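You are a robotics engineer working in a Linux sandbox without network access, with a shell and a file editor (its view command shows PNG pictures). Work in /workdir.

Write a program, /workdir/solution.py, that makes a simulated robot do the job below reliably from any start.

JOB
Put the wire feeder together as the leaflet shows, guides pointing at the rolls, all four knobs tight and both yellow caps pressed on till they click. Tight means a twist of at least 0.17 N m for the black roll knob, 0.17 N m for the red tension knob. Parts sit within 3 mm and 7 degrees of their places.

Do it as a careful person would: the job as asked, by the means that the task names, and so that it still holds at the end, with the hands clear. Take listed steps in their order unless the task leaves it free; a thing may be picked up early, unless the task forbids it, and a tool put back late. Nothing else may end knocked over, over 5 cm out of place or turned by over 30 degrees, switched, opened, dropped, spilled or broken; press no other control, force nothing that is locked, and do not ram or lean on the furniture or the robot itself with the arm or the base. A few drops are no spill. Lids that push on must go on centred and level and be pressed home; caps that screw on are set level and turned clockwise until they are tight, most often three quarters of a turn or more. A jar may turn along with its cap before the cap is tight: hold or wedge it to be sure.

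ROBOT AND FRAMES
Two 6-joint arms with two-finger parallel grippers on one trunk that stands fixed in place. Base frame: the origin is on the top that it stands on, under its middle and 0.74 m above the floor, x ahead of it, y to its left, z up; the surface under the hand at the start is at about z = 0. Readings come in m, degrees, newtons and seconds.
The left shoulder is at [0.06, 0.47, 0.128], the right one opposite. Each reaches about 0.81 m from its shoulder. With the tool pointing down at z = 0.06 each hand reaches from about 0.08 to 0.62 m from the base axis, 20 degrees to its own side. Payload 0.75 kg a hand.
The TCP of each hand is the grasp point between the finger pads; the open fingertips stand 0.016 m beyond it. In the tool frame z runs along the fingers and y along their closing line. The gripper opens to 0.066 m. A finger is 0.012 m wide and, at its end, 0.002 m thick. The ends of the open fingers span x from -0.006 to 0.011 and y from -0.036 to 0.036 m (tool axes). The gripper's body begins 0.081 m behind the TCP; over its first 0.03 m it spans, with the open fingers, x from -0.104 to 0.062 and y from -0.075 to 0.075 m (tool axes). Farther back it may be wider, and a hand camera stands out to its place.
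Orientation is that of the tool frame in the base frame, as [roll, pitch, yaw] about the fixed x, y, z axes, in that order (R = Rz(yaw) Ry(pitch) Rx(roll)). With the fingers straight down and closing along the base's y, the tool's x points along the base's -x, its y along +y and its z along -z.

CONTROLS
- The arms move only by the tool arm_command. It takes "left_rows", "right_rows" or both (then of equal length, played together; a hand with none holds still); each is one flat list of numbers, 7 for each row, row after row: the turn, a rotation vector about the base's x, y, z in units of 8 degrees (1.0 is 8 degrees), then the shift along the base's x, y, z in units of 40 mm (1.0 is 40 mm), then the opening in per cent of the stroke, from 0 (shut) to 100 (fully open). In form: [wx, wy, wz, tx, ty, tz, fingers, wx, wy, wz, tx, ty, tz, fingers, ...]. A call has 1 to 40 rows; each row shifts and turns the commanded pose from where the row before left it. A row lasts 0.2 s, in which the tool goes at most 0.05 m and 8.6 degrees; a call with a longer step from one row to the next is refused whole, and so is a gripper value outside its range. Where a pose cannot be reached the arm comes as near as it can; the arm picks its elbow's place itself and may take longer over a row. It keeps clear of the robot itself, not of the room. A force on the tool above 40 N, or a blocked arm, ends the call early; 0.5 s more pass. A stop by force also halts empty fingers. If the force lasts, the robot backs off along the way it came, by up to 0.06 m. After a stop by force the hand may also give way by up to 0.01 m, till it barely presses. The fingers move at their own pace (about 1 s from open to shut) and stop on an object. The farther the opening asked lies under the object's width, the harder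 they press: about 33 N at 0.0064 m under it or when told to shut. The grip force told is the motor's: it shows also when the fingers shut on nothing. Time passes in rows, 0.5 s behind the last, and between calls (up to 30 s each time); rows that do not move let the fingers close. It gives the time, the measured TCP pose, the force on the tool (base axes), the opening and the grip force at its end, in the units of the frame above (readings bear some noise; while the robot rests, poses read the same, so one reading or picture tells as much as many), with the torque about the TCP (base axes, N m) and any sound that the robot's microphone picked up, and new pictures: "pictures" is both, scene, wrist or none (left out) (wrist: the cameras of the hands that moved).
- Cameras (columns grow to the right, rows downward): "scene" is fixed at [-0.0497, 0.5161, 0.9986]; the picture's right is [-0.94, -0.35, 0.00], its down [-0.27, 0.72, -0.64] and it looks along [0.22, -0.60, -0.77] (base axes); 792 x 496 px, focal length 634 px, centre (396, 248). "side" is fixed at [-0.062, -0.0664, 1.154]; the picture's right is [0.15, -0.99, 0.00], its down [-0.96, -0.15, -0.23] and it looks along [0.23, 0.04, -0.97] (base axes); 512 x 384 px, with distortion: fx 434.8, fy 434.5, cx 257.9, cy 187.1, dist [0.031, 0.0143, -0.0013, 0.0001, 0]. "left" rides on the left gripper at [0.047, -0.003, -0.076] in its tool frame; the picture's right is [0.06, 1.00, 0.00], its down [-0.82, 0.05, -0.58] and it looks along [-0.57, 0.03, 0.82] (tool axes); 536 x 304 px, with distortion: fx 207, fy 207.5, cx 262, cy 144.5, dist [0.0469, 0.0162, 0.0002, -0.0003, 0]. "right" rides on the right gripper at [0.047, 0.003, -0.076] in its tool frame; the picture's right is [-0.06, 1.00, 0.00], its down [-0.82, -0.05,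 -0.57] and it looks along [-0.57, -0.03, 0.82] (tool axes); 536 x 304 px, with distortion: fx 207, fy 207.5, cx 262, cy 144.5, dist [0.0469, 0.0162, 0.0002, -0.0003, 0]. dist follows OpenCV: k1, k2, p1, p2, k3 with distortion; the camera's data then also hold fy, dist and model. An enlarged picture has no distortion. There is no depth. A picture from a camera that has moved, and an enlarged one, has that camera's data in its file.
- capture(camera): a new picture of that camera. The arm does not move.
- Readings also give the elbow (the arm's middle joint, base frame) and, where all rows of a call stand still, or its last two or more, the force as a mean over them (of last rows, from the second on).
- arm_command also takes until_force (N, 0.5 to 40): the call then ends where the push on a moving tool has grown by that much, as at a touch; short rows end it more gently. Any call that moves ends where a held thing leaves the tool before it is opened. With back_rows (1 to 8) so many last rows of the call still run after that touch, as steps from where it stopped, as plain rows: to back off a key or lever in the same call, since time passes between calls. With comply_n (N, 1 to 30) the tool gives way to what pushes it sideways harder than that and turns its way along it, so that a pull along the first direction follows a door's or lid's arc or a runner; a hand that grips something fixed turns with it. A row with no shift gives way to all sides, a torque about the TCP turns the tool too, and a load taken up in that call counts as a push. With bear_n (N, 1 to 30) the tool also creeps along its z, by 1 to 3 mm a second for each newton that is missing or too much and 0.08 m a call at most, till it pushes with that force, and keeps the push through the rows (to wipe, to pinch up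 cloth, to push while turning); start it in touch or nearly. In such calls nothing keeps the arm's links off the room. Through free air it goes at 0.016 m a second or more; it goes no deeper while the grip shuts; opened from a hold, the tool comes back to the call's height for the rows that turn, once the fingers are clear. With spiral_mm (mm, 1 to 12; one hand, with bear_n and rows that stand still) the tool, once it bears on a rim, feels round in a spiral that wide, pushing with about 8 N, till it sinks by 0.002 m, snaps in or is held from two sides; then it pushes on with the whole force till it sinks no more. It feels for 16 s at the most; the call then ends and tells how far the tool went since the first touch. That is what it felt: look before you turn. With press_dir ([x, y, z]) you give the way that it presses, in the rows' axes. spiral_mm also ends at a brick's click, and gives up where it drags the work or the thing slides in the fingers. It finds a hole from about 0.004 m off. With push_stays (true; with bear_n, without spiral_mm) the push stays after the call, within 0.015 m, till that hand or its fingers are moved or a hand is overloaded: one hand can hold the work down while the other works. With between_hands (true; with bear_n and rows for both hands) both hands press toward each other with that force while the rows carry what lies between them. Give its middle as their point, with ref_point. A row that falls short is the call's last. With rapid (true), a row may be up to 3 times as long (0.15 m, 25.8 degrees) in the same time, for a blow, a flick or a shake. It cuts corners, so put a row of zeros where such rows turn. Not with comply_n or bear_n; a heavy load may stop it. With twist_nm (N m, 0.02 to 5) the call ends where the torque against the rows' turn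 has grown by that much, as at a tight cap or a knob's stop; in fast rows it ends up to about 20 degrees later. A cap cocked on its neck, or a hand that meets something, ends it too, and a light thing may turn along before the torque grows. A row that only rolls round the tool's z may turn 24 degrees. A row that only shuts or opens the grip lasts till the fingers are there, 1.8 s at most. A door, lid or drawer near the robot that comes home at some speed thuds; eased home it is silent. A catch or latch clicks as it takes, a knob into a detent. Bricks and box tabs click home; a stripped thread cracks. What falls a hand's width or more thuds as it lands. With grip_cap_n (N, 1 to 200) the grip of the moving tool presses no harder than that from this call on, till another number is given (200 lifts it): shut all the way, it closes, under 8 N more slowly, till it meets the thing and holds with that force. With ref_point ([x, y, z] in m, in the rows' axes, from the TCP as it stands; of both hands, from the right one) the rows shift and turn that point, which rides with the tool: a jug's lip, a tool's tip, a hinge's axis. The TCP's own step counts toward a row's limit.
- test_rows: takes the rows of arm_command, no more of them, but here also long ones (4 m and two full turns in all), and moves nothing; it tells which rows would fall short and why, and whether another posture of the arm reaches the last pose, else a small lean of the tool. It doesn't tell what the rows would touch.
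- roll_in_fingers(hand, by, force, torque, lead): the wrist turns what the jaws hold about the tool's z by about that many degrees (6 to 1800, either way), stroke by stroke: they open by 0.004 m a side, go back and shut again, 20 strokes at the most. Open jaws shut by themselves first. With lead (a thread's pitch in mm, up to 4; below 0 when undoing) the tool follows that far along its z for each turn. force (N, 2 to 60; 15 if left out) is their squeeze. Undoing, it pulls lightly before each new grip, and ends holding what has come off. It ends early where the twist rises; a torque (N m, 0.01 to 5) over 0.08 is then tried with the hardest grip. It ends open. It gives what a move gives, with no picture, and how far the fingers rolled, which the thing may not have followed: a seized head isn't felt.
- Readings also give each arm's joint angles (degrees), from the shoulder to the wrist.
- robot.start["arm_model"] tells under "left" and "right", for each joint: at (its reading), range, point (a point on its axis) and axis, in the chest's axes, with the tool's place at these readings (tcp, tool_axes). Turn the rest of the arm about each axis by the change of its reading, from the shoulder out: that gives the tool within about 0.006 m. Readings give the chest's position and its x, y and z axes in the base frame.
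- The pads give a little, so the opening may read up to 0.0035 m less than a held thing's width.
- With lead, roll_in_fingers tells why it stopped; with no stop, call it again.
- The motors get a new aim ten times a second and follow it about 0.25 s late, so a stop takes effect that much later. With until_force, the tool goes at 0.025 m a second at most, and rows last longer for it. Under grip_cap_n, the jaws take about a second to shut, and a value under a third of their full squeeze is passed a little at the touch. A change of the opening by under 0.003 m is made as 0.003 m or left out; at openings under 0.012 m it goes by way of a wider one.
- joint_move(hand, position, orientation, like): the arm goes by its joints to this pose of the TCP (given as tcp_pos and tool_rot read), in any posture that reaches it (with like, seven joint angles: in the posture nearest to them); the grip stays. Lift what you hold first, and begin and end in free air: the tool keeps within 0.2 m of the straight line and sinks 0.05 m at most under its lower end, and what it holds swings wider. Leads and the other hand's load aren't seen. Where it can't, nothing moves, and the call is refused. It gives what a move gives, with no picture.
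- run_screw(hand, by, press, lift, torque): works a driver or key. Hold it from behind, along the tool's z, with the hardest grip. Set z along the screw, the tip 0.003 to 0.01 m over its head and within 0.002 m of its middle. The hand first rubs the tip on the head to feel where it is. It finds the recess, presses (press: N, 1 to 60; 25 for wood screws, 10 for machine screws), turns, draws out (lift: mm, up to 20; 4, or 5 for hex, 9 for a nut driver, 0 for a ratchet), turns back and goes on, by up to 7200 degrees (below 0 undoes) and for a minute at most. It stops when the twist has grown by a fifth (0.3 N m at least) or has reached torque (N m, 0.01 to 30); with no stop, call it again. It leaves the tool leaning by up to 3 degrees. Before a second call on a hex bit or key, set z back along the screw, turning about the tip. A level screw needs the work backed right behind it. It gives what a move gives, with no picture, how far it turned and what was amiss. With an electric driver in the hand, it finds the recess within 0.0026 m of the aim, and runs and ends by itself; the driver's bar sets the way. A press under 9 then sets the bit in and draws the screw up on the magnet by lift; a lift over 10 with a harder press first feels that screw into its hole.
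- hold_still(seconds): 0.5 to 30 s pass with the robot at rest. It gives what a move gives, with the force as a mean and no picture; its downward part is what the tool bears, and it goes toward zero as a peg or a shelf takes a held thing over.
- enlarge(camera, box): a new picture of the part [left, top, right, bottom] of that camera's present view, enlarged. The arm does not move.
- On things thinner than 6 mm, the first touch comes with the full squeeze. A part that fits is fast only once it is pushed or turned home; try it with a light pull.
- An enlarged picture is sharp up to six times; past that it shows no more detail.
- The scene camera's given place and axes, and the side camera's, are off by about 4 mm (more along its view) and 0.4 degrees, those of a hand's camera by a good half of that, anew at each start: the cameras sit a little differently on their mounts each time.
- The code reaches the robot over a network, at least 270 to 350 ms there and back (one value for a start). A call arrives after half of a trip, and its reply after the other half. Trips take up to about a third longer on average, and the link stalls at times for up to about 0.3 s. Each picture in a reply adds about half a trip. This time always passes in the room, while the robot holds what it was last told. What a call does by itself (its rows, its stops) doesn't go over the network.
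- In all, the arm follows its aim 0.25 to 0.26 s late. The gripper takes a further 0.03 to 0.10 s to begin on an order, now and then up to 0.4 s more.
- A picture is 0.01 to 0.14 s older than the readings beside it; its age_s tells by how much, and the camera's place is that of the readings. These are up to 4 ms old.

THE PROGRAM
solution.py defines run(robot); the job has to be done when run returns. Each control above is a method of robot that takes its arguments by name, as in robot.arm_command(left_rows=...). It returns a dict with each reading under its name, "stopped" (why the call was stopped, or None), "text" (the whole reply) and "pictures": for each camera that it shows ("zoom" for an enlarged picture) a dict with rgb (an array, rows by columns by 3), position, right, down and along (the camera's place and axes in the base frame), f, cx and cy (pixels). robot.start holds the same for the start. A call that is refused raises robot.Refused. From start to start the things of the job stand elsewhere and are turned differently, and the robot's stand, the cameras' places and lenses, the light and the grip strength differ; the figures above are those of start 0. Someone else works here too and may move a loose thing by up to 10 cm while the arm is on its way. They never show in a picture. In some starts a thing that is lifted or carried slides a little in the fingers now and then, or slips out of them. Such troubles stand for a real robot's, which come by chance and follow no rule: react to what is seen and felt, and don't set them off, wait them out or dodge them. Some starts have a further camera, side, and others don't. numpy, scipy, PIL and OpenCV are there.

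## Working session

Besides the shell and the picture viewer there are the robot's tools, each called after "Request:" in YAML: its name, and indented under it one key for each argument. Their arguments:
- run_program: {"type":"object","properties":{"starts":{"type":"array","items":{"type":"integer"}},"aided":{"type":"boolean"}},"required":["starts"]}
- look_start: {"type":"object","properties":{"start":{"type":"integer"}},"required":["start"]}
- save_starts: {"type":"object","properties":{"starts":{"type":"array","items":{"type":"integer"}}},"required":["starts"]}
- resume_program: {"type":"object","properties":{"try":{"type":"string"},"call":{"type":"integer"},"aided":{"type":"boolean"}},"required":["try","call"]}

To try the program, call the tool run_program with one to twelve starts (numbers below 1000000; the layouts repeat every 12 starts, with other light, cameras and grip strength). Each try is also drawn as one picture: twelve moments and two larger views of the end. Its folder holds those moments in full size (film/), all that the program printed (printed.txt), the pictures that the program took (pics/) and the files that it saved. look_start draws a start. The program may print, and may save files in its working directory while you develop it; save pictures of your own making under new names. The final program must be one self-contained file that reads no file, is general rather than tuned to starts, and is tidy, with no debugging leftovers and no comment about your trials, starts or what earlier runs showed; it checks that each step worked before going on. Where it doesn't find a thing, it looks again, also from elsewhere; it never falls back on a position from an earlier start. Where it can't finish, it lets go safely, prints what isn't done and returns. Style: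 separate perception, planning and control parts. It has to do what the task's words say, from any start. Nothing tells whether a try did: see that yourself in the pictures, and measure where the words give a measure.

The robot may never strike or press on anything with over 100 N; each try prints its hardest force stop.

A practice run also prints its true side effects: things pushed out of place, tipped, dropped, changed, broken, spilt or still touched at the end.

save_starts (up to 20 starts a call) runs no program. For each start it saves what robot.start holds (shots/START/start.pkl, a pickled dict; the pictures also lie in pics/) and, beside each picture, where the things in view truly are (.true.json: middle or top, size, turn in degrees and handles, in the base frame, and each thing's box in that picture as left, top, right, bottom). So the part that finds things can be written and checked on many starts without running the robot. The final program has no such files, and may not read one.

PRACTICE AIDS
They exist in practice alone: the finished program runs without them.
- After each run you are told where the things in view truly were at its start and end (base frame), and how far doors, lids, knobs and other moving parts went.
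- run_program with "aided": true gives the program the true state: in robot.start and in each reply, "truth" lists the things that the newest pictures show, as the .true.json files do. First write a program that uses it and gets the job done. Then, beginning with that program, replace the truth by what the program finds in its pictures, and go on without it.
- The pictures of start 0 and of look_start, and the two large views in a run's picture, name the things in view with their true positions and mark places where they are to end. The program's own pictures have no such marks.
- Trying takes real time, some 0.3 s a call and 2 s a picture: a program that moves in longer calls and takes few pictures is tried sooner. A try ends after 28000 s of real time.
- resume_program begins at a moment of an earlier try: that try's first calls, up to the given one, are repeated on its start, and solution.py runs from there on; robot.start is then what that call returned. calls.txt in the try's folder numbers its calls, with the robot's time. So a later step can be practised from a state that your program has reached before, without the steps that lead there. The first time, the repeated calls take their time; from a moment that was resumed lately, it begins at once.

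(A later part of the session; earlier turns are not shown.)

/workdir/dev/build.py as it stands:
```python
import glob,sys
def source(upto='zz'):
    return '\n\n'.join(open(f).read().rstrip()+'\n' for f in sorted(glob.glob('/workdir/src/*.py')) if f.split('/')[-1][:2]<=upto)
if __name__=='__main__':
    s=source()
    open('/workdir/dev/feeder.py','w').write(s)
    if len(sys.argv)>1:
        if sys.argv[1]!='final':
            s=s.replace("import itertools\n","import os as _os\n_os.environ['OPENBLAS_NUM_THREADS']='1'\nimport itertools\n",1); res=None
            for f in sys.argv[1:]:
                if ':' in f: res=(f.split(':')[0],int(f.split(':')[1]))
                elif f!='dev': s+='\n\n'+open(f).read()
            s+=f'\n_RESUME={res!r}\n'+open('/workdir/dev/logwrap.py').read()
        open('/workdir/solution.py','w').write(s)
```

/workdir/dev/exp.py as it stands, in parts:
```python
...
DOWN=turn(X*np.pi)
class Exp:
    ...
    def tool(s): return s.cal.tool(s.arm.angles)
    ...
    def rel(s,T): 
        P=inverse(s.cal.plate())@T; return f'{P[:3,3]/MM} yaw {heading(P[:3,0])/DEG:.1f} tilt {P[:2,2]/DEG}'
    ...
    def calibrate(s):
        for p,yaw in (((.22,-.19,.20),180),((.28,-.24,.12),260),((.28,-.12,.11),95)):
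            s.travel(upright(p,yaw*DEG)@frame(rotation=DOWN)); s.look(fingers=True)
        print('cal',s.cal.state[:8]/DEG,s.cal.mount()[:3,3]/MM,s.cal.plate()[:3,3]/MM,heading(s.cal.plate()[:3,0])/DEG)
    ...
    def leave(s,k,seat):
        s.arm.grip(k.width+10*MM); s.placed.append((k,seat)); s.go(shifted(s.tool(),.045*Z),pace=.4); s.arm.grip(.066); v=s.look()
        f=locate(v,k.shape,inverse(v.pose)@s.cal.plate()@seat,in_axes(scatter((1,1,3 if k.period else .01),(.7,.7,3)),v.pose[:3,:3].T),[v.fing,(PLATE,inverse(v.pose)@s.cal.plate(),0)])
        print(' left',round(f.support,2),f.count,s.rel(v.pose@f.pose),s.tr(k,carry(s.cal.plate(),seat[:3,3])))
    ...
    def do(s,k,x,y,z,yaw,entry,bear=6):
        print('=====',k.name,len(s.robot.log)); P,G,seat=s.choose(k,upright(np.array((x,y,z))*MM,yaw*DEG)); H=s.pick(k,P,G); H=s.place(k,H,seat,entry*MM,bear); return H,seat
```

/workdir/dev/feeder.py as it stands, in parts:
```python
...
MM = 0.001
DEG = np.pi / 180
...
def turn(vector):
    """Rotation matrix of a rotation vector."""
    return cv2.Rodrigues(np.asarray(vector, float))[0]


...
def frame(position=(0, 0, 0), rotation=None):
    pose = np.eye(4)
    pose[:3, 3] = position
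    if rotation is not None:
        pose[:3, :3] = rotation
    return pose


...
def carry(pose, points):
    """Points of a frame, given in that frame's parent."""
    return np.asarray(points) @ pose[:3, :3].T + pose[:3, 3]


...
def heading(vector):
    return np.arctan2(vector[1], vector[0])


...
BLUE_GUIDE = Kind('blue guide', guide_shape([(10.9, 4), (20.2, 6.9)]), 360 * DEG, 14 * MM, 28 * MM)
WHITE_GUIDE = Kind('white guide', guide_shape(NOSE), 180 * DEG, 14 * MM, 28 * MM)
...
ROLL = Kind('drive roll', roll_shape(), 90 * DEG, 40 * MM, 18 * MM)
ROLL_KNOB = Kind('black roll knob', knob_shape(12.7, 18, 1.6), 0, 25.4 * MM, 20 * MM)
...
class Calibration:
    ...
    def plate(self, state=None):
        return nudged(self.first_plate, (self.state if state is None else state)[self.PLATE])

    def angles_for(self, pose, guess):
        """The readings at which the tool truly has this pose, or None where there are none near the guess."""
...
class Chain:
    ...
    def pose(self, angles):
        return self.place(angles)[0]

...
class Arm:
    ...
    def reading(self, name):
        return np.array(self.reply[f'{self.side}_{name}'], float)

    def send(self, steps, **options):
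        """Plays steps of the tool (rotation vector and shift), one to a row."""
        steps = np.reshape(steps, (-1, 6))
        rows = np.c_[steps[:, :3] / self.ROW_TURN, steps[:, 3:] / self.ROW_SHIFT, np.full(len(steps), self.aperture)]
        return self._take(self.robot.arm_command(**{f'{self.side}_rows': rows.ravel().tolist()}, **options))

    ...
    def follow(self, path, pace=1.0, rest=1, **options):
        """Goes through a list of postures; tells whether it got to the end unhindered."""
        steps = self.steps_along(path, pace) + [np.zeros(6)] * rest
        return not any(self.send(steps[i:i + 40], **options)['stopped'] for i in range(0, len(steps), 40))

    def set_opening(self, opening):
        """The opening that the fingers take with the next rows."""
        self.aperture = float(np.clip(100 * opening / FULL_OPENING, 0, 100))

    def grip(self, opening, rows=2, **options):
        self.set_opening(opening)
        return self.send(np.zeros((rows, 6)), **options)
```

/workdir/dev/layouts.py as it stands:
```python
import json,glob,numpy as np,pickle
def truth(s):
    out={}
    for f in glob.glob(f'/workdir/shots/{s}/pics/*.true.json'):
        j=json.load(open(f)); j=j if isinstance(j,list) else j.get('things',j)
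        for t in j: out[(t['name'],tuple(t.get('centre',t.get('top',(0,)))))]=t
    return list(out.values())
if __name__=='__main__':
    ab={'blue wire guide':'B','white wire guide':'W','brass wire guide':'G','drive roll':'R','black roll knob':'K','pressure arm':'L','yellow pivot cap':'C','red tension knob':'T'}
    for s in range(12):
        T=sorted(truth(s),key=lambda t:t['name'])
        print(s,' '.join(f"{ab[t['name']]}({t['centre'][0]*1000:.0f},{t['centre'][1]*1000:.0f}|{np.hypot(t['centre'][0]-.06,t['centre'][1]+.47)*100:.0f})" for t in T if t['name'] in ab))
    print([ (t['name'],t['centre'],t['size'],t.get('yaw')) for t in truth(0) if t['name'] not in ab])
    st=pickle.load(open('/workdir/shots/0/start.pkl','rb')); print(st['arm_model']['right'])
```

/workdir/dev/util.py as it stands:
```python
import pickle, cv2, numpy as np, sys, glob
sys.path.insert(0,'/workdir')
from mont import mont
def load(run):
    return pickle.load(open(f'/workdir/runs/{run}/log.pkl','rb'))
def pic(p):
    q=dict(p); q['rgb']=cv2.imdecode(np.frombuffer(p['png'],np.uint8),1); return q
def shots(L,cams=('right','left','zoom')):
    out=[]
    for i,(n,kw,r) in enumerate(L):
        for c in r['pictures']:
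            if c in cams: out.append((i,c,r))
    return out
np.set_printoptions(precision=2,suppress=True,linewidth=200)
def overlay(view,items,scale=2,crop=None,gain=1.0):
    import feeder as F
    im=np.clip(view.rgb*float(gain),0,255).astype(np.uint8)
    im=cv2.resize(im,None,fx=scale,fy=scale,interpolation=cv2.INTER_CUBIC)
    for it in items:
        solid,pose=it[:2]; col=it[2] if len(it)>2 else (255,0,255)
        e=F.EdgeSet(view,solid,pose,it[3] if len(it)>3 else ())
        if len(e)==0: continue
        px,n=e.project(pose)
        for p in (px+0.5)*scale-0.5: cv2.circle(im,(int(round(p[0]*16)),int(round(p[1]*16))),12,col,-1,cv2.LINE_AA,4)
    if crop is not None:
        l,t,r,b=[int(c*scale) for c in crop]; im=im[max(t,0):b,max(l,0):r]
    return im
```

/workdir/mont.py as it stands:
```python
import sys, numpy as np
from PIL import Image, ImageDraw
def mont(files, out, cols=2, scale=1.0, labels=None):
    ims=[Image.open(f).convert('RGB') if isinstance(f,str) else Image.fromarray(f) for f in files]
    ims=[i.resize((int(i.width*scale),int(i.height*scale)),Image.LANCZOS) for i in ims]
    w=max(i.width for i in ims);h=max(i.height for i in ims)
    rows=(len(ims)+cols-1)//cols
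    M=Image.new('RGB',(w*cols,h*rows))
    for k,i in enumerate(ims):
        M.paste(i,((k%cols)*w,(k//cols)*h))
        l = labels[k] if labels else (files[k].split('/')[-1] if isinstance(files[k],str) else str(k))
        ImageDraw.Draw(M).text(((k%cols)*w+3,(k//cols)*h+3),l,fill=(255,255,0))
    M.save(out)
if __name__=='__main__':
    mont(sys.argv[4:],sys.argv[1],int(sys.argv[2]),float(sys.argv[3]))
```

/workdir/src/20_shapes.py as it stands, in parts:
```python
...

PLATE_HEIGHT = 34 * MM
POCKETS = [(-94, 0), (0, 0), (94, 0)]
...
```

```bash
cd /workdir && sed -n '/LIVE/,$p' runs/008_start1/out.txt | sed 's/ tilt.*None None//; s/  */ /g' | cut -c1-200
```

```text
LIVE
 roll -137 got -137.0 dt 2.0 F [-2. -3.1 -0.1] T [ 0.07 -0.02 -0.02] w 0.0353 0.1 [-46.38 -21.75 45.22] yaw 136.0
 roll 160 got 160.0 dt 2.3 F [-2.9 -5.6 -0.3] T [ 0.14 -0.02 0.03] w 0.0227 8.2 [-44.52 -20.13 43.93] yaw -23.1
 roll 160 got 160.9 dt 2.3 F [-0.9 -3.4 -1.1] T [ 0.17 -0.14 0.03] w 0.0231 5.4 [-46.09 -19.68 44.44] yaw 176.9
0 69 ('truth', array([-45., -22., 35.]), -72.0, 0)
 roll -320 got -319.5 dt 3.8 F [2.7 4.8 0.1] T [-0.11 0.04 -0.02] w 0.035 0.0 [-49.1 -18.96 42.17] yaw 136.5
 roll 160 got 160.0 dt 2.7 F [-3.6 -6.9 0.2] T [0.12 0.02 0.05] w 0.0227 5.7 [-43.87 -20.53 42.91] yaw -22.9
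 roll 160 got 160.6 dt 2.8 F [-1.3 -3. -2.3] T [ 0.14 -0.17 0.06] w 0.0234 5.5 [-47.75 -19.6 44.61] yaw 177.5
1 75 ('truth', array([-45., -22., 34.]), -24.0, 0)
 roll -322 got -320.9 dt 3.7 F [ 1.9 3. -0.1] T [-0.03 -0.01 0.03] w 0.0353 0.1 [-48.86 -18.78 41.26] yaw 137.6
 roll 160 got 159.9 dt 2.7 F [-1.3 -7.7 -2.2] T [0.13 0.02 0.06] w 0.0231 5.9 [-44.67 -20.28 44.19] yaw -21.3
 roll 160 got 160.5 dt 2.8 F [-1.3 -2.5 -2.6] T [ 0.15 -0.07 0.01] w 0.0241 5.7 [-49.04 -19.48 45.16] yaw 179.4
2 81 ('truth', array([-45., -22., 33.]), 27.0, 0)
 roll -321 got -320.3 dt 3.7 F [ 2.7 4.9 -0.2] T [-0.01 0. 0.04] w 0.0353 0.1 [-48.55 -18.57 42.51] yaw 137.6
 roll 160 got 159.8 dt 2.7 F [-2.1 -5.4 -0.1] T [ 0.08 -0.05 0.02] w 0.0241 5.6 [-46.57 -19.72 45.9 ] yaw -20.7
 roll 160 got 159.7 dt 2.3 F [ 0.3 2.3 -1.1] T [ 0.16 -0.09 0.07] w 0.0241 6.0 [-51.43 -19.33 46.93] yaw -178.5
3 87 ('truth', array([-45., -22., 32.]), 77.0, 0)
 roll -321 got -319.9 dt 3.7 F [-1.7 -3. 0.1] T [-0.06 -0.01 0.01] w 0.0353 0.1 [-47.14 -18.62 46.19] yaw 137.3
 roll 160 got 159.8 dt 3.0 F [-0.5 -2.2 -1. ] T [ 0.17 -0.02 0.05] w 0.0241 6.4 [-48.46 -19.41 46.84] yaw -20.8
 roll 160 got 159.9 dt 2.8 F [ 0.1 -0.4 -0.1] T [ 0.2 -0.02 0.06] w 0.0241 6.0 [-51.1 -19.52 46.77] yaw -178.4
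4 93 ('truth', array([-45., -22., 32.]), 163.0, 0)
 roll -320 got -319.9 dt 3.7 F [ 0.5 -0.6 0. ] T [ 0.07 0.02 -0.05] w 0.0353 0.1 [-48.81 -17.73 45.31] yaw 137.0
 roll 160 got 159.6 dt 2.9 F [-0.7 -2.9 -0.3] T [ 0.1 -0.05 0.07] w 0.0241 5.7 [-48.54 -19.51 46.37] yaw -20.3
 roll 160 got 159.4 dt 2.9 F [-1.1 -2.5 -1.2] T [ 0.13 -0.05 -0.01] w 0.0088 0.2 [-61.86 -37.76 45.42] yaw -174.2 tilt [26.86 -4.97] stopped in row 7 (right hand): the held thing left the tool; the co
5 99 ('truth', array([-45., -22., 31.]), 21.0, 0)
 roll -319 got -316.8 dt 3.7 F [-2.1 -2.4 13.8] T [-0.37 -0.15 -0.18] w 0.0357 2.4 [-60.52 -39.04 52.38] yaw 137.7
 roll 160 got 158.7 dt 2.3 F [-3.1 -4.4 0.8] T [ 0.1 -0.09 0.02] w 0.0 1.1 [-61.27 -38.84 47.57] yaw -17.3
 roll 160 got 160.1 dt 2.5 F [-1.4 -5.9 0.7] T [ 0.12 -0.03 0.01] w 0.0 0.9 [-61.44 -38.16 47.04] yaw -173.9
6 105 ('truth', array([-45., -22., 31.]), -34.0, 0)
 roll -320 got -317.4 dt 3.7 F [-1.7 0. 11.4] T [-0.25 -0.19 -0.18] w 0.0357 2.2 [-62.08 -38.77 51.39] yaw 136.6
 roll 160 got 158.6 dt 2.4 F [-2. -6.3 -0.6] T [ 0.08 -0.05 0.08] w 0.0 0.0 [-62.24 -38.98 47.37] yaw -18.1
 roll 160 got 159.9 dt 2.2 F [-1.2 -4.1 -0.7] T [0.07 0.01 0.03] w 0.0 0.1 [-61.51 -38.01 47.44] yaw -173.4
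7 111 ('truth', array([-45., -22., 31.]), -36.0, 0)
 roll -245 got -243.9 dt 3.1 F [ 1.5 -11.8 22.7] T [-0.37 0.01 -0.12] w 0.0315 0.1 [-51.83 -23.21 62.67] yaw 70.0
 roll 4 got 3.7 dt 1.1 F [ 0. -0.5 3.9] T [-0.17 0. 0.03] w 0.0 26.4 [-62.37 -33.95 51.6 ] yaw 69.3
 roll 4 got 4.1 dt 1.0 F [ 1.3 -1. 4.8] T [-0.06 -0.03 0.01] w 0.0 25.7 [-62.66 -34.05 51.29] yaw 65.8
 roll 4 got 3.7 dt 1.1 F [-0.1 -2.4 2.7] T [-0.06 -0.02 0.01] w 0.0 26.4 [-62.46 -34.55 51.09] yaw 62.7
 roll 4 got 4.3 dt 1.3 F [1.4 1.6 3.1] T [-0.15 0.02 0.03] w 0.0 25.6 [-62.86 -34.94 50.69] yaw 59.0
3 119 ('truth', array([-45., -22., 31.]), 0.0, 0)
 roll 4 got 3.8 dt 1.6 F [-0.4 -1.9 2.8] T [ 0.1 -0.02 0.05] w 0.0 25.7 [-63.16 -35.44 49.99] yaw 55.7
 roll 4 got 3.9 dt 1.1 F [-0.1 0.8 1.5] T [-0.14 0.04 0. ] w 0.0 25.7 [-63.36 -35.84 49.79] yaw 52.1
 roll 4 got 4.0 dt 1.0 F [-0.6 -2. 1.6] T [0. 0. 0.04] w 0.0 26.2 [-63.46 -36.24 49.19] yaw 48.4
 roll 4 got 4.1 dt 1.1 F [0.5 0.6 0.8] T [-0.07 0.01 0.01] w 0.0 26.0 [-63.36 -36.34 48.99] yaw 44.4
7 124 ('truth', array([-45., -22., 31.]), 0.0, 0)
 roll 4 got 4.0 dt 1.6 F [1.2 0.2 0.8] T [-0.09 0. -0.01] w 0.0 25.0 [-63.36 -36.54 48.79] yaw 40.3
 roll 4 got 4.0 dt 1.1 F [1. 2.3 1.4] T [-0.1 0.1 -0.03] w 0.0 26.2 [-63.45 -36.44 48.49] yaw 36.1
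 roll 4 got 4.2 dt 1.0 F [-0.4 -0.4 0.8] T [-0.02 0.03 0. ] w 0.0 26.1 [-63.36 -36.24 48.29] yaw 31.5
 roll 4 got 3.7 dt 1.1 F [0.8 1.4 1.9] T [-0.12 0.04 -0.03] w 0.0 25.9 [-63.35 -36.33 48.09] yaw 27.4
11 129 ('truth', array([-45., -22., 31.]), 0.0, 0)
 roll 4 got 4.1 dt 1.6 F [-0.2 0.2 0.6] T [-0.06 0.02 -0.04] w 0.0 26.1 [-62.96 -36.53 48.2 ] yaw 22.7
 roll 4 got 3.8 dt 1.1 F [0.7 1.1 0.2] T [-0.03 0.05 0.01] w 0.0 25.8 [-62.76 -36.63 48.2 ] yaw 18.3
 roll 4 got 4.2 dt 1.1 F [ 0.3 -1. -0.3] T [ 0.1 0.01 -0.02] w 0.0 25.7 [-62.57 -36.53 48.21] yaw 13.2
 roll 4 got 4.0 dt 1.1 F [-0.7 0.3 1.6] T [0.04 0.02 0.02] w 0.0 25.5 [-62.27 -36.53 48.31] yaw 8.2
15 134 ('truth', array([-45., -22., 31.]), 0.0, 0)
 roll 4 got 4.2 dt 1.6 F [ 0.5 -0.6 0.9] T [-0.1 0.08 -0.01] w 0.0 26.2 [-62.37 -37.03 48.32] yaw 2.9
 roll 4 got 3.6 dt 1.0 F [-1.1 -2.9 -0.5] T [ 0.09 -0.03 0.02] w 0.0 26.2 [-62.87 -37.43 47.91] yaw -1.6
 roll 4 got 4.3 dt 1.1 F [-1.3 -5.5 0.3] T [ 0.13 -0.01 -0.01] w 0.0 25.9 [-62.48 -37.23 48.12] yaw -7.2
 roll 4 got 4.1 dt 1.1 F [-2.1 -4.7 -0.2] T [ 0.05 -0.05 0.05] w 0.0 25.4 [-62.68 -37.43 48.02] yaw -12.4
19 139 ('truth', array([-45., -22., 31.]), 0.0, 0)
 roll 4 got 3.8 dt 1.6 F [-0.4 -4.6 0.7] T [0.09 0.04 0. ] w 0.0 25.8 [-62.39 -37.13 48.23] yaw -17.3
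 roll 4 got 4.0 dt 1.2 F [-0.2 -3.3 -0.4] T [0.02 0. 0.01] w 0.0 26.0 [-62.68 -37.23 47.92] yaw -22.2
 roll 4 got 4.1 dt 1.1 F [-0.8 -3.9 -0.6] T [0.06 0.01 0. ] w 0.0 25.7 [-62.79 -37.23 47.93] yaw -27.2
 roll 4 got 4.2 dt 1.0 F [-0.9 -3.5 -0.1] T [0.1 0. 0.02] w 0.0 25.4 [-62.79 -37.33 47.84] yaw -32.1
23 144 ('truth', array([-45., -22., 31.]), 0.0, 0)
```

```bash
cd /workdir && cat > dev/e6.py <<'E'
def screw(s,k,seat,n,cap,z0):
    a=s.arm; S={'z':z0}
    def goal(q6):
        T=frame(carry(s.cal.plate(),np.r_[seat[:2,3],S['z']*MM]),turn(Z*(heading(s.tool()[:3,0])+a.angles[5]-q6))@DOWN)
        return s.cal.angles_for(T,np.r_[a.angles[:5],q6])
    def roll(deg,step=23,**kw):
        m=int(np.ceil(abs(deg)/step)); z=a.chain.pose(goal(a.angles[5]))[:3,2]; q=a.angles[5]; t=a.reply['t']
        r=a.send([np.zeros(6)]*kw.pop('first',0)+[np.r_[z*deg*DEG/m,0,0,-max(deg,0)/360*MM/m]]*m+[np.zeros(6)]*kw.pop('rest',0),**kw)
        print(f" roll {deg:.0f} got {(a.angles[5]-q)/DEG:.1f} dt {r['t']-t:.1f} F",a.reading('ft_force'),'T',a.reading('ft_torque')[2],'w',a.opening,a.reading('grip_force'),s.rel(s.tool()) if abs(deg)>10 else '',r['stopped'],r.get('heard')); return r
    def tr(): s.truth=s.robot.capture(camera='right')['truth']; print(len(s.robot.log)-1,s.tr(k,s.tool()[:3,3]))
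    for i in range(n):
        a.set_opening(k.width+12*MM); roll(-165-a.angles[5]/DEG,first=1); a.follow([goal(a.angles[5])],rest=0); a.grip(0,1,grip_cap_n=cap)
        r=roll(325,twist_nm=.15); S['z']-=.9; tr()
        if r['stopped']: break
    a.set_opening(k.width+12*MM); roll(-60-a.angles[5]/DEG,first=1); a.follow([goal(a.angles[5])],rest=0); a.grip(0,1,grip_cap_n=200)
    for i in range(20):
        r=roll(4)
        if i%4==3: tr()
def run(robot):
    s=Exp(robot); s.calibrate()
    for k,x,yaw in ((BLUE_GUIDE,-94,0),(WHITE_GUIDE,0,0)):
        H,seat=s.do(k,x,0,-8,yaw,8); s.leave(k,seat)
    H,seat=s.do(ROLL,-45,-20,6,0,13.5); s.leave(ROLL,seat)
    H,seat=s.do(ROLL_KNOB,-45,-20,20,0,10.5)
    print('LIVE'); screw(s,ROLL_KNOB,seat,8,15,46)
E
python3 dev/build.py dev dev/exp.py dev/e6.py 007_start1:62
```

```text
(no output)
```

Request:
resume_program:
  try: "007_start1"
  call: 62
  aided: true

```text
start 1: the program ran to its end; ended at 302 s after 63 calls; force stops 0; side effects: feeder knob0 is still touched; picture: runs/009_start1/film.png
truly, at the start (base frame, m): blue wire guide middle [0.08, -0.061, 0.015], turned 1.0 degrees; white wire guide middle [0.309, 0.022, 0.015], turned -101.0 degrees; brass wire guide middle [0.347, 0.017, 0.015], turned -88.0 degrees; drive roll middle [0.157, -0.014, 0.007], turned -99.0 degrees; pressure arm middle [0.132, -0.308, 0.012], turned -6.0 degrees; drive roll middle [0.239, 0.11, 0.007], turned 79.0 degrees; pressure arm middle [0.438, -0.312, 0.012], turned 144.0 degrees; black roll knob middle [0.388, -0.065, 0.009], turned 113.0 degrees; red tension knob middle [0.034, -0.335, 0.016], turned -101.0 degrees; yellow pivot cap middle [0.323, -0.344, 0.008], turned 55.0 degrees; black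 roll knob middle [0.461, -0.014, 0.009], turned 34.0 degrees; red tension knob middle [0.198, -0.469, 0.016], turned -54.0 degrees; yellow pivot cap middle [0.314, -0.46, 0.008], turned 92.0 degrees; brass retaining cap middle [0.31, 0.49, 0.016], turned -90.0 degrees; copper nozzle middle [0.22, 0.49, 0.023], turned -90.0 degrees; leaflet middle [0.559, 0.34, 0.133], turned -90.0 degrees
truly, at the end (base frame, m): blue wire guide middle [0.27, -0.08, 0.042], turned -90.0 degrees; white wire guide middle [0.27, -0.17, 0.042], turned -90.0 degrees; brass wire guide middle [0.347, 0.017, 0.015], turned -89.0 degrees; drive roll middle [0.25, -0.125, 0.048], turned -89.0 degrees; pressure arm middle [0.132, -0.308, 0.012], turned -6.0 degrees; drive roll middle [0.239, 0.11, 0.007], turned 79.0 degrees; pressure arm middle [0.438, -0.312, 0.012], turned 144.0 degrees; black roll knob middle [0.25, -0.125, 0.064], turned 133.0 degrees; red tension knob middle [0.034, -0.335, 0.016], turned -101.0 degrees; yellow pivot cap middle [0.323, -0.344, 0.008], turned 55.0 degrees; black roll knob middle [0.461, -0.014, 0.009], turned 34.0 degrees; red tension knob middle [0.198, -0.469, 0.016], turned -54.0 degrees; yellow pivot cap middle [0.314, -0.46, 0.008], turned 92.0 degrees; brass retaining cap middle [0.31, 0.49, 0.016], turned -90.0 degrees; copper nozzle middle [0.22, 0.49, 0.023], turned -90.0 degrees; burnt electrode middle [0.335, 0.2, 0.022], turned -90.0 degrees
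real time 194 cpu 22 calls 126
```

```bash
cd /workdir && sed -n '/LIVE/,$p' runs/009_start1/out.txt | sed 's/None None//; s/  */ /g' | cut -c1-260
```

```text
LIVE
 roll -137 got -137.2 dt 23.7 F [-1.5 -3. 0. ] T 0.03 w 0.0374 0.1 [-46.89 -21.95 44.62] yaw 136.3 tilt [ 1.18 -1.67] 
 roll 325 got 324.3 dt 4.1 F [2.2 5.3 0.3] T 0.06 w 0.0227 12.3 [-47.52 -19.7 41.2 ] yaw 172.1 tilt [ 0.23 -0.66] 
67 ('truth', array([-45., -22., 35.]), -76.0, 0)
 roll -324 got -322.4 dt 4.8 F [1.7 3.8 0.6] T 0.0 w 0.0374 0.1 [-47.35 -18.06 41.94] yaw 135.2 tilt [0.64 0.1 ] 
 roll 325 got 323.8 dt 3.9 F [ 2.4 4.6 -0.2] T -0.01 w 0.0227 15.7 [-44.4 -20.13 43.47] yaw 170.7 tilt [-0.19 -1.2 ] 
72 ('truth', array([-45., -22., 34.]), -33.0, 0)
 roll -324 got -322.7 dt 4.8 F [ 2. 4.7 -0.5] T -0.01 w 0.0374 0.0 [-45.44 -20.57 42.23] yaw 134.9 tilt [0.14 0.17] 
 roll 325 got 323.5 dt 3.9 F [1.9 3.4 0.5] T 0.02 w 0.0227 14.4 [-44.49 -19.84 43.36] yaw 170.6 tilt [-0.14 -1.51] 
77 ('truth', array([-45., -22., 33.]), 13.0, 0)
 roll -324 got -322.3 dt 4.8 F [ 3.3 5. -1.1] T 0.03 w 0.0378 0.1 [-44.23 -20.09 42.41] yaw 134.2 tilt [-0.01 -0.11] 
 roll 325 got 323.3 dt 3.9 F [ 0.1 2.6 -0.2] T 0.03 w 0.0227 14.4 [-43.79 -20.13 42.48] yaw 170.0 tilt [ 0.05 -1.44] 
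82 ('truth', array([-45., -22., 32.]), 57.0, 0)
 roll -325 got -323.5 dt 4.8 F [ 2.1 4.9 -1.2] T 0.03 w 0.0378 0.0 [-45.13 -19.51 41.2 ] yaw 134.4 tilt [-0.08 -0.33] 
 roll 325 got 323.3 dt 3.9 F [1.2 2.8 1.3] T 0.02 w 0.0227 15.9 [-43.71 -20.23 42.37] yaw 169.9 tilt [-0.19 -1.08] 
87 ('truth', array([-45., -22., 32.]), 101.0, 0)
 roll -325 got -323.6 dt 5.0 F [ 2. 3.2 -0.2] T 0.01 w 0.0378 0.0 [-45.15 -19.68 41.82] yaw 134.8 tilt [-0.14 0.31] 
 roll 325 got 323.6 dt 3.9 F [ 0.6 -0.8 2.6] T 0.05 w 0.0227 14.7 [-42.6 -20.52 41.89] yaw 170.3 tilt [ 0.18 -1.36] 
92 ('truth', array([-45., -22., 31.]), 147.0, 0)
 roll -325 got -323.2 dt 4.8 F [ 3.2 5. -1. ] T 0.0 w 0.0378 0.1 [-44.73 -20.79 39.52] yaw 134.7 tilt [ 0.21 -0.19] 
 roll 325 got 271.1 dt 3.7 F [-1.2 0.8 0.3] T -0.2 w 0.0227 15.2 [-45.07 -20.43 40.88] yaw -137.5 tilt [ 0.53 -2.03] stopped in row 15 (right hand): the torque grew by the amount asked; the commanded pose is now the measured one None
97 ('truth', array([-45., -22., 30.]), 244.0, 0)
 roll -167 got -166.0 dt 3.4 F [1.5 4.2 0.1] T 0.0 w 0.0378 0.0 [-45.12 -19.07 38.52] yaw 31.3 tilt [1.78 0.71] 
 roll 4 got 2.1 dt 1.1 F [3.2 5.1 0.7] T 0.23 w 0.0231 33.2 
 roll 4 got 4.1 dt 1.1 F [3. 5.8 0.4] T 0.33 w 0.0234 33.5 
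 roll 4 got 3.4 dt 1.0 F [2.9 4.8 0. ] T 0.38 w 0.0234 32.8 
 roll 4 got 3.6 dt 1.1 F [ 2.4 4.7 -2.1] T 0.46 w 0.0234 33.5 
105 ('truth', array([-45., -22., 30.]), 231.0, 0)
 roll 4 got 3.7 dt 1.6 F [ 3.1 3. -1.4] T 0.48 w 0.0234 33.5 
 roll 4 got 4.7 dt 1.3 F [ 1.7 0.8 -0.1] T 0.45 w 0.0238 32.9 
 roll 4 got 3.9 dt 1.1 F [3.3 2.4 0.8] T 0.48 w 0.0238 33.4 
 roll 4 got 4.9 dt 1.0 F [ 0.8 1.1 -1.5] T 0.3 w 0.0238 32.8 
110 ('truth', array([-45., -22., 30.]), 228.0, 0)
 roll 4 got 4.7 dt 1.7 F [1.5 0.7 0. ] T 0.26 w 0.0238 33.2 
 roll 4 got 5.0 dt 1.0 F [-0.1 -0.5 0.4] T 0.11 w 0.0231 32.6 
 roll 4 got 3.2 dt 1.1 F [0.8 0.3 0. ] T 0.16 w 0.0227 33.3 
 roll 4 got 3.9 dt 1.1 F [2.7 2.7 0.2] T 0.25 w 0.0224 32.9 
115 ('truth', array([-45., -22., 30.]), 228.0, 0)
 roll 4 got 3.1 dt 1.6 F [ 4.6 3.1 -1.4] T 0.3 w 0.0224 33.0 
 roll 4 got 3.6 dt 1.1 F [ 1.4 -0.6 -3.5] T 0.41 w 0.0224 33.0 
 roll 4 got 3.9 dt 1.1 F [-1.3 -2.9 1. ] T 0.44 w 0.0224 33.0 
 roll 4 got 4.0 dt 1.1 F [-1. -3.5 -0.5] T 0.42 w 0.0227 33.3 
120 ('truth', array([-45., -22., 30.]), 227.0, 0)
 roll 4 got 4.4 dt 1.6 F [-1.8 -3.7 -1.7] T 0.4 w 0.0227 32.9 
 roll 4 got 4.9 dt 1.2 F [-2. -6.6 -0.2] T 0.32 w 0.0227 33.1 
 roll 4 got 2.2 dt 1.1 F [-2.5 -3.4 0.4] T 0.57 w 0.0227 32.6 
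 roll 4 got 3.5 dt 1.1 F [-2.1 -4.9 0. ] T 0.67 w 0.0227 33.3 
125 ('truth', array([-45., -22., 30.]), 223.0, 0)
```

Request:
save_starts:
  starts: [12,13,14,15,16,17,18,19,20,21,22,23,24,25,26,27,28,29,30,31]

```text
shots/12: start.pkl, pics/000_scene.true.json, pics/000_right.true.json, pics/000_left.true.json, pics/000_side.true.json
shots/13: start.pkl, pics/000_scene.true.json, pics/000_right.true.json, pics/000_left.true.json, pics/000_side.true.json
shots/14: start.pkl, pics/000_scene.true.json, pics/000_right.true.json, pics/000_left.true.json, pics/000_side.true.json
shots/15: start.pkl, pics/000_scene.true.json, pics/000_right.true.json, pics/000_left.true.json, pics/000_side.true.json
shots/16: start.pkl, pics/000_scene.true.json, pics/000_right.true.json, pics/000_left.true.json, pics/000_side.true.json
shots/17: start.pkl, pics/000_scene.true.json, pics/000_right.true.json, pics/000_left.true.json, pics/000_side.true.json
shots/18: start.pkl, pics/000_scene.true.json, pics/000_right.true.json, pics/000_left.true.json, pics/000_side.true.json
shots/19: start.pkl, pics/000_scene.true.json, pics/000_right.true.json, pics/000_left.true.json, pics/000_side.true.json
shots/20: start.pkl, pics/000_scene.true.json, pics/000_right.true.json, pics/000_left.true.json, pics/000_side.true.json
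shots/21: start.pkl, pics/000_scene.true.json, pics/000_right.true.json, pics/000_left.true.json, pics/000_side.true.json
shots/22: start.pkl, pics/000_scene.true.json, pics/000_right.true.json, pics/000_left.true.json, pics/000_side.true.json
shots/23: start.pkl, pics/000_scene.true.json, pics/000_right.true.json, pics/000_left.true.json, pics/000_side.true.json
shots/24: start.pkl, pics/000_scene.true.json, pics/000_right.true.json, pics/000_left.true.json, pics/000_side.true.json
shots/25: start.pkl, pics/000_scene.true.json, pics/000_right.true.json, pics/000_left.true.json, pics/000_side.true.json
shots/26: start.pkl, pics/000_scene.true.json, pics/000_right.true.json, pics/000_left.true.json, pics/000_side.true.json
shots/27: start.pkl, pics/000_scene.true.json, pics/000_right.true.json, pics/000_left.true.json, pics/000_side.true.json
shots/28: start.pkl, pics/000_scene.true.json, pics/000_right.true.json, pics/000_left.true.json, pics/000_side.true.json
shots/29: start.pkl, pics/000_scene.true.json, pics/000_right.true.json, pics/000_left.true.json, pics/000_side.true.json
shots/30: start.pkl, pics/000_scene.true.json, pics/000_right.true.json, pics/000_left.true.json, pics/000_side.true.json
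shots/31: start.pkl, pics/000_scene.true.json, pics/000_right.true.json, pics/000_left.true.json, pics/000_side.true.json
```

```bash
cd /workdir && sed -i 's/PLATE_HEIGHT = 34/PLATE_HEIGHT = 35/; s/, -34)/, -35)/g' src/20_shapes.py && python3 dev/build.py && for s in $(seq 12 31); do ls shots/$s/pics/*side.png >/dev/null 2>&1 || echo noside $s; done; python3 mont.py tmp/a.png 4 0.5 $(for s in $(seq 12 31); do ls shots/$s/pics/*scene.png; done); cd dev; python3 - <<'E'
from layouts import *
for s in range(32):
    st=pickle.load(open(f'/workdir/shots/{s}/start.pkl','rb'))
    if s<14: print(s,[(t['centre'][:2],t['size'],t['yaw']) for t in truth(s) if t['name']=='leaflet'],st['right_tcp_pos'],st['right_tool_rot'],st['left_tcp_pos'])
from util import *
for r in ('007_start1','007_start7'):
    print({(tuple(t['centre']),tuple(t['size']),t['yaw']) for e in load(r) for t in e[2].get('truth',[]) if t['name']=='leaflet'})
E
```

```text
0 [([0.559, 0.34], [0.42, 0.193, 0.265], -90.0)] [0.3101, -0.4148, 0.2746] [-179.8, -0.7, 180.0] [0.396, 0.4699, 0.2685]
1 [([0.559, 0.34], [0.42, 0.193, 0.265], -90.0)] [0.3183, -0.4963, 0.3236] [179.9, -0.7, 179.9] [0.3006, 0.4702, 0.3188]
2 [([0.559, 0.34], [0.42, 0.193, 0.265], -90.0)] [0.286, -0.3878, 0.3492] [-179.8, -0.6, 179.9] [0.3962, 0.4707, 0.2034]
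3 [([0.559, 0.34], [0.42, 0.193, 0.265], -90.0)] [0.3705, -0.393, 0.273] [-179.7, -0.7, -179.9] [0.3964, 0.4703, 0.2671]
4 [([0.559, 0.34], [0.42, 0.193, 0.265], -90.0)] [0.3442, -0.3742, 0.3057] [-179.7, -0.7, 180.0] [0.3971, 0.469, 0.2995]
5 [([0.559, 0.34], [0.42, 0.193, 0.265], -90.0), ([0.548, -0.28], [0.42, 0.193, 0.265], -87.0)] [0.3624, -0.394, 0.3047] [-179.7, -0.6, -179.9] [0.3972, 0.4706, 0.3004]
6 [([0.559, 0.34], [0.42, 0.193, 0.265], -90.0)] [0.2569, -0.3931, 0.3585] [-179.9, -0.6, -180.0] [0.3953, 0.4702, 0.2032]
7 [([0.559, 0.29], [0.42, 0.193, 0.265], -90.0)] [0.2645, -0.3243, 0.3494] [-179.6, -0.5, 180.0] [0.3958, 0.4701, 0.2035]
8 [([0.559, 0.34], [0.42, 0.193, 0.265], -90.0)] [0.3064, -0.3285, 0.3356] [-179.5, -0.6, -180.0] [0.3955, 0.4707, 0.2032]
9 [([0.559, 0.34], [0.42, 0.193, 0.265], -90.0)] [0.3011, -0.332, 0.3341] [-179.6, -0.6, 180.0] [0.3009, 0.4703, 0.325]
10 [([0.559, 0.34], [0.42, 0.193, 0.265], -90.0)] [0.2623, -0.3263, 0.3483] [-179.5, -0.6, 180.0] [0.3952, 0.471, 0.2034]
11 [([0.559, 0.34], [0.42, 0.193, 0.265], -90.0)] [0.2884, -0.3786, 0.3309] [-179.8, -0.6, 179.9] [0.3007, 0.4697, 0.3249]
12 [([0.559, 0.34], [0.42, 0.193, 0.265], -90.0)] [0.3362, -0.3617, 0.3114] [-179.7, -0.7, -179.9] [0.397, 0.4698, 0.3055]
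13 [([0.559, 0.34], [0.42, 0.193, 0.265], -90.0)] [0.2812, -0.3495, 0.3677] [-179.7, -0.6, 180.0] [0.3952, 0.4704, 0.203]
{((0.6, -0.187, 0.133), (0.42, 0.193, 0.265), -89.0), ((0.559, 0.34, 0.133), (0.42, 0.193, 0.265), -90.0)}
{((0.56, -0.228, 0.133), (0.42, 0.193, 0.265), -104.0), ((0.559, 0.29, 0.133), (0.42, 0.193, 0.265), -90.0), ((0.564, -0.228, 0.133), (0.42, 0.193, 0.265), -103.0)}
```

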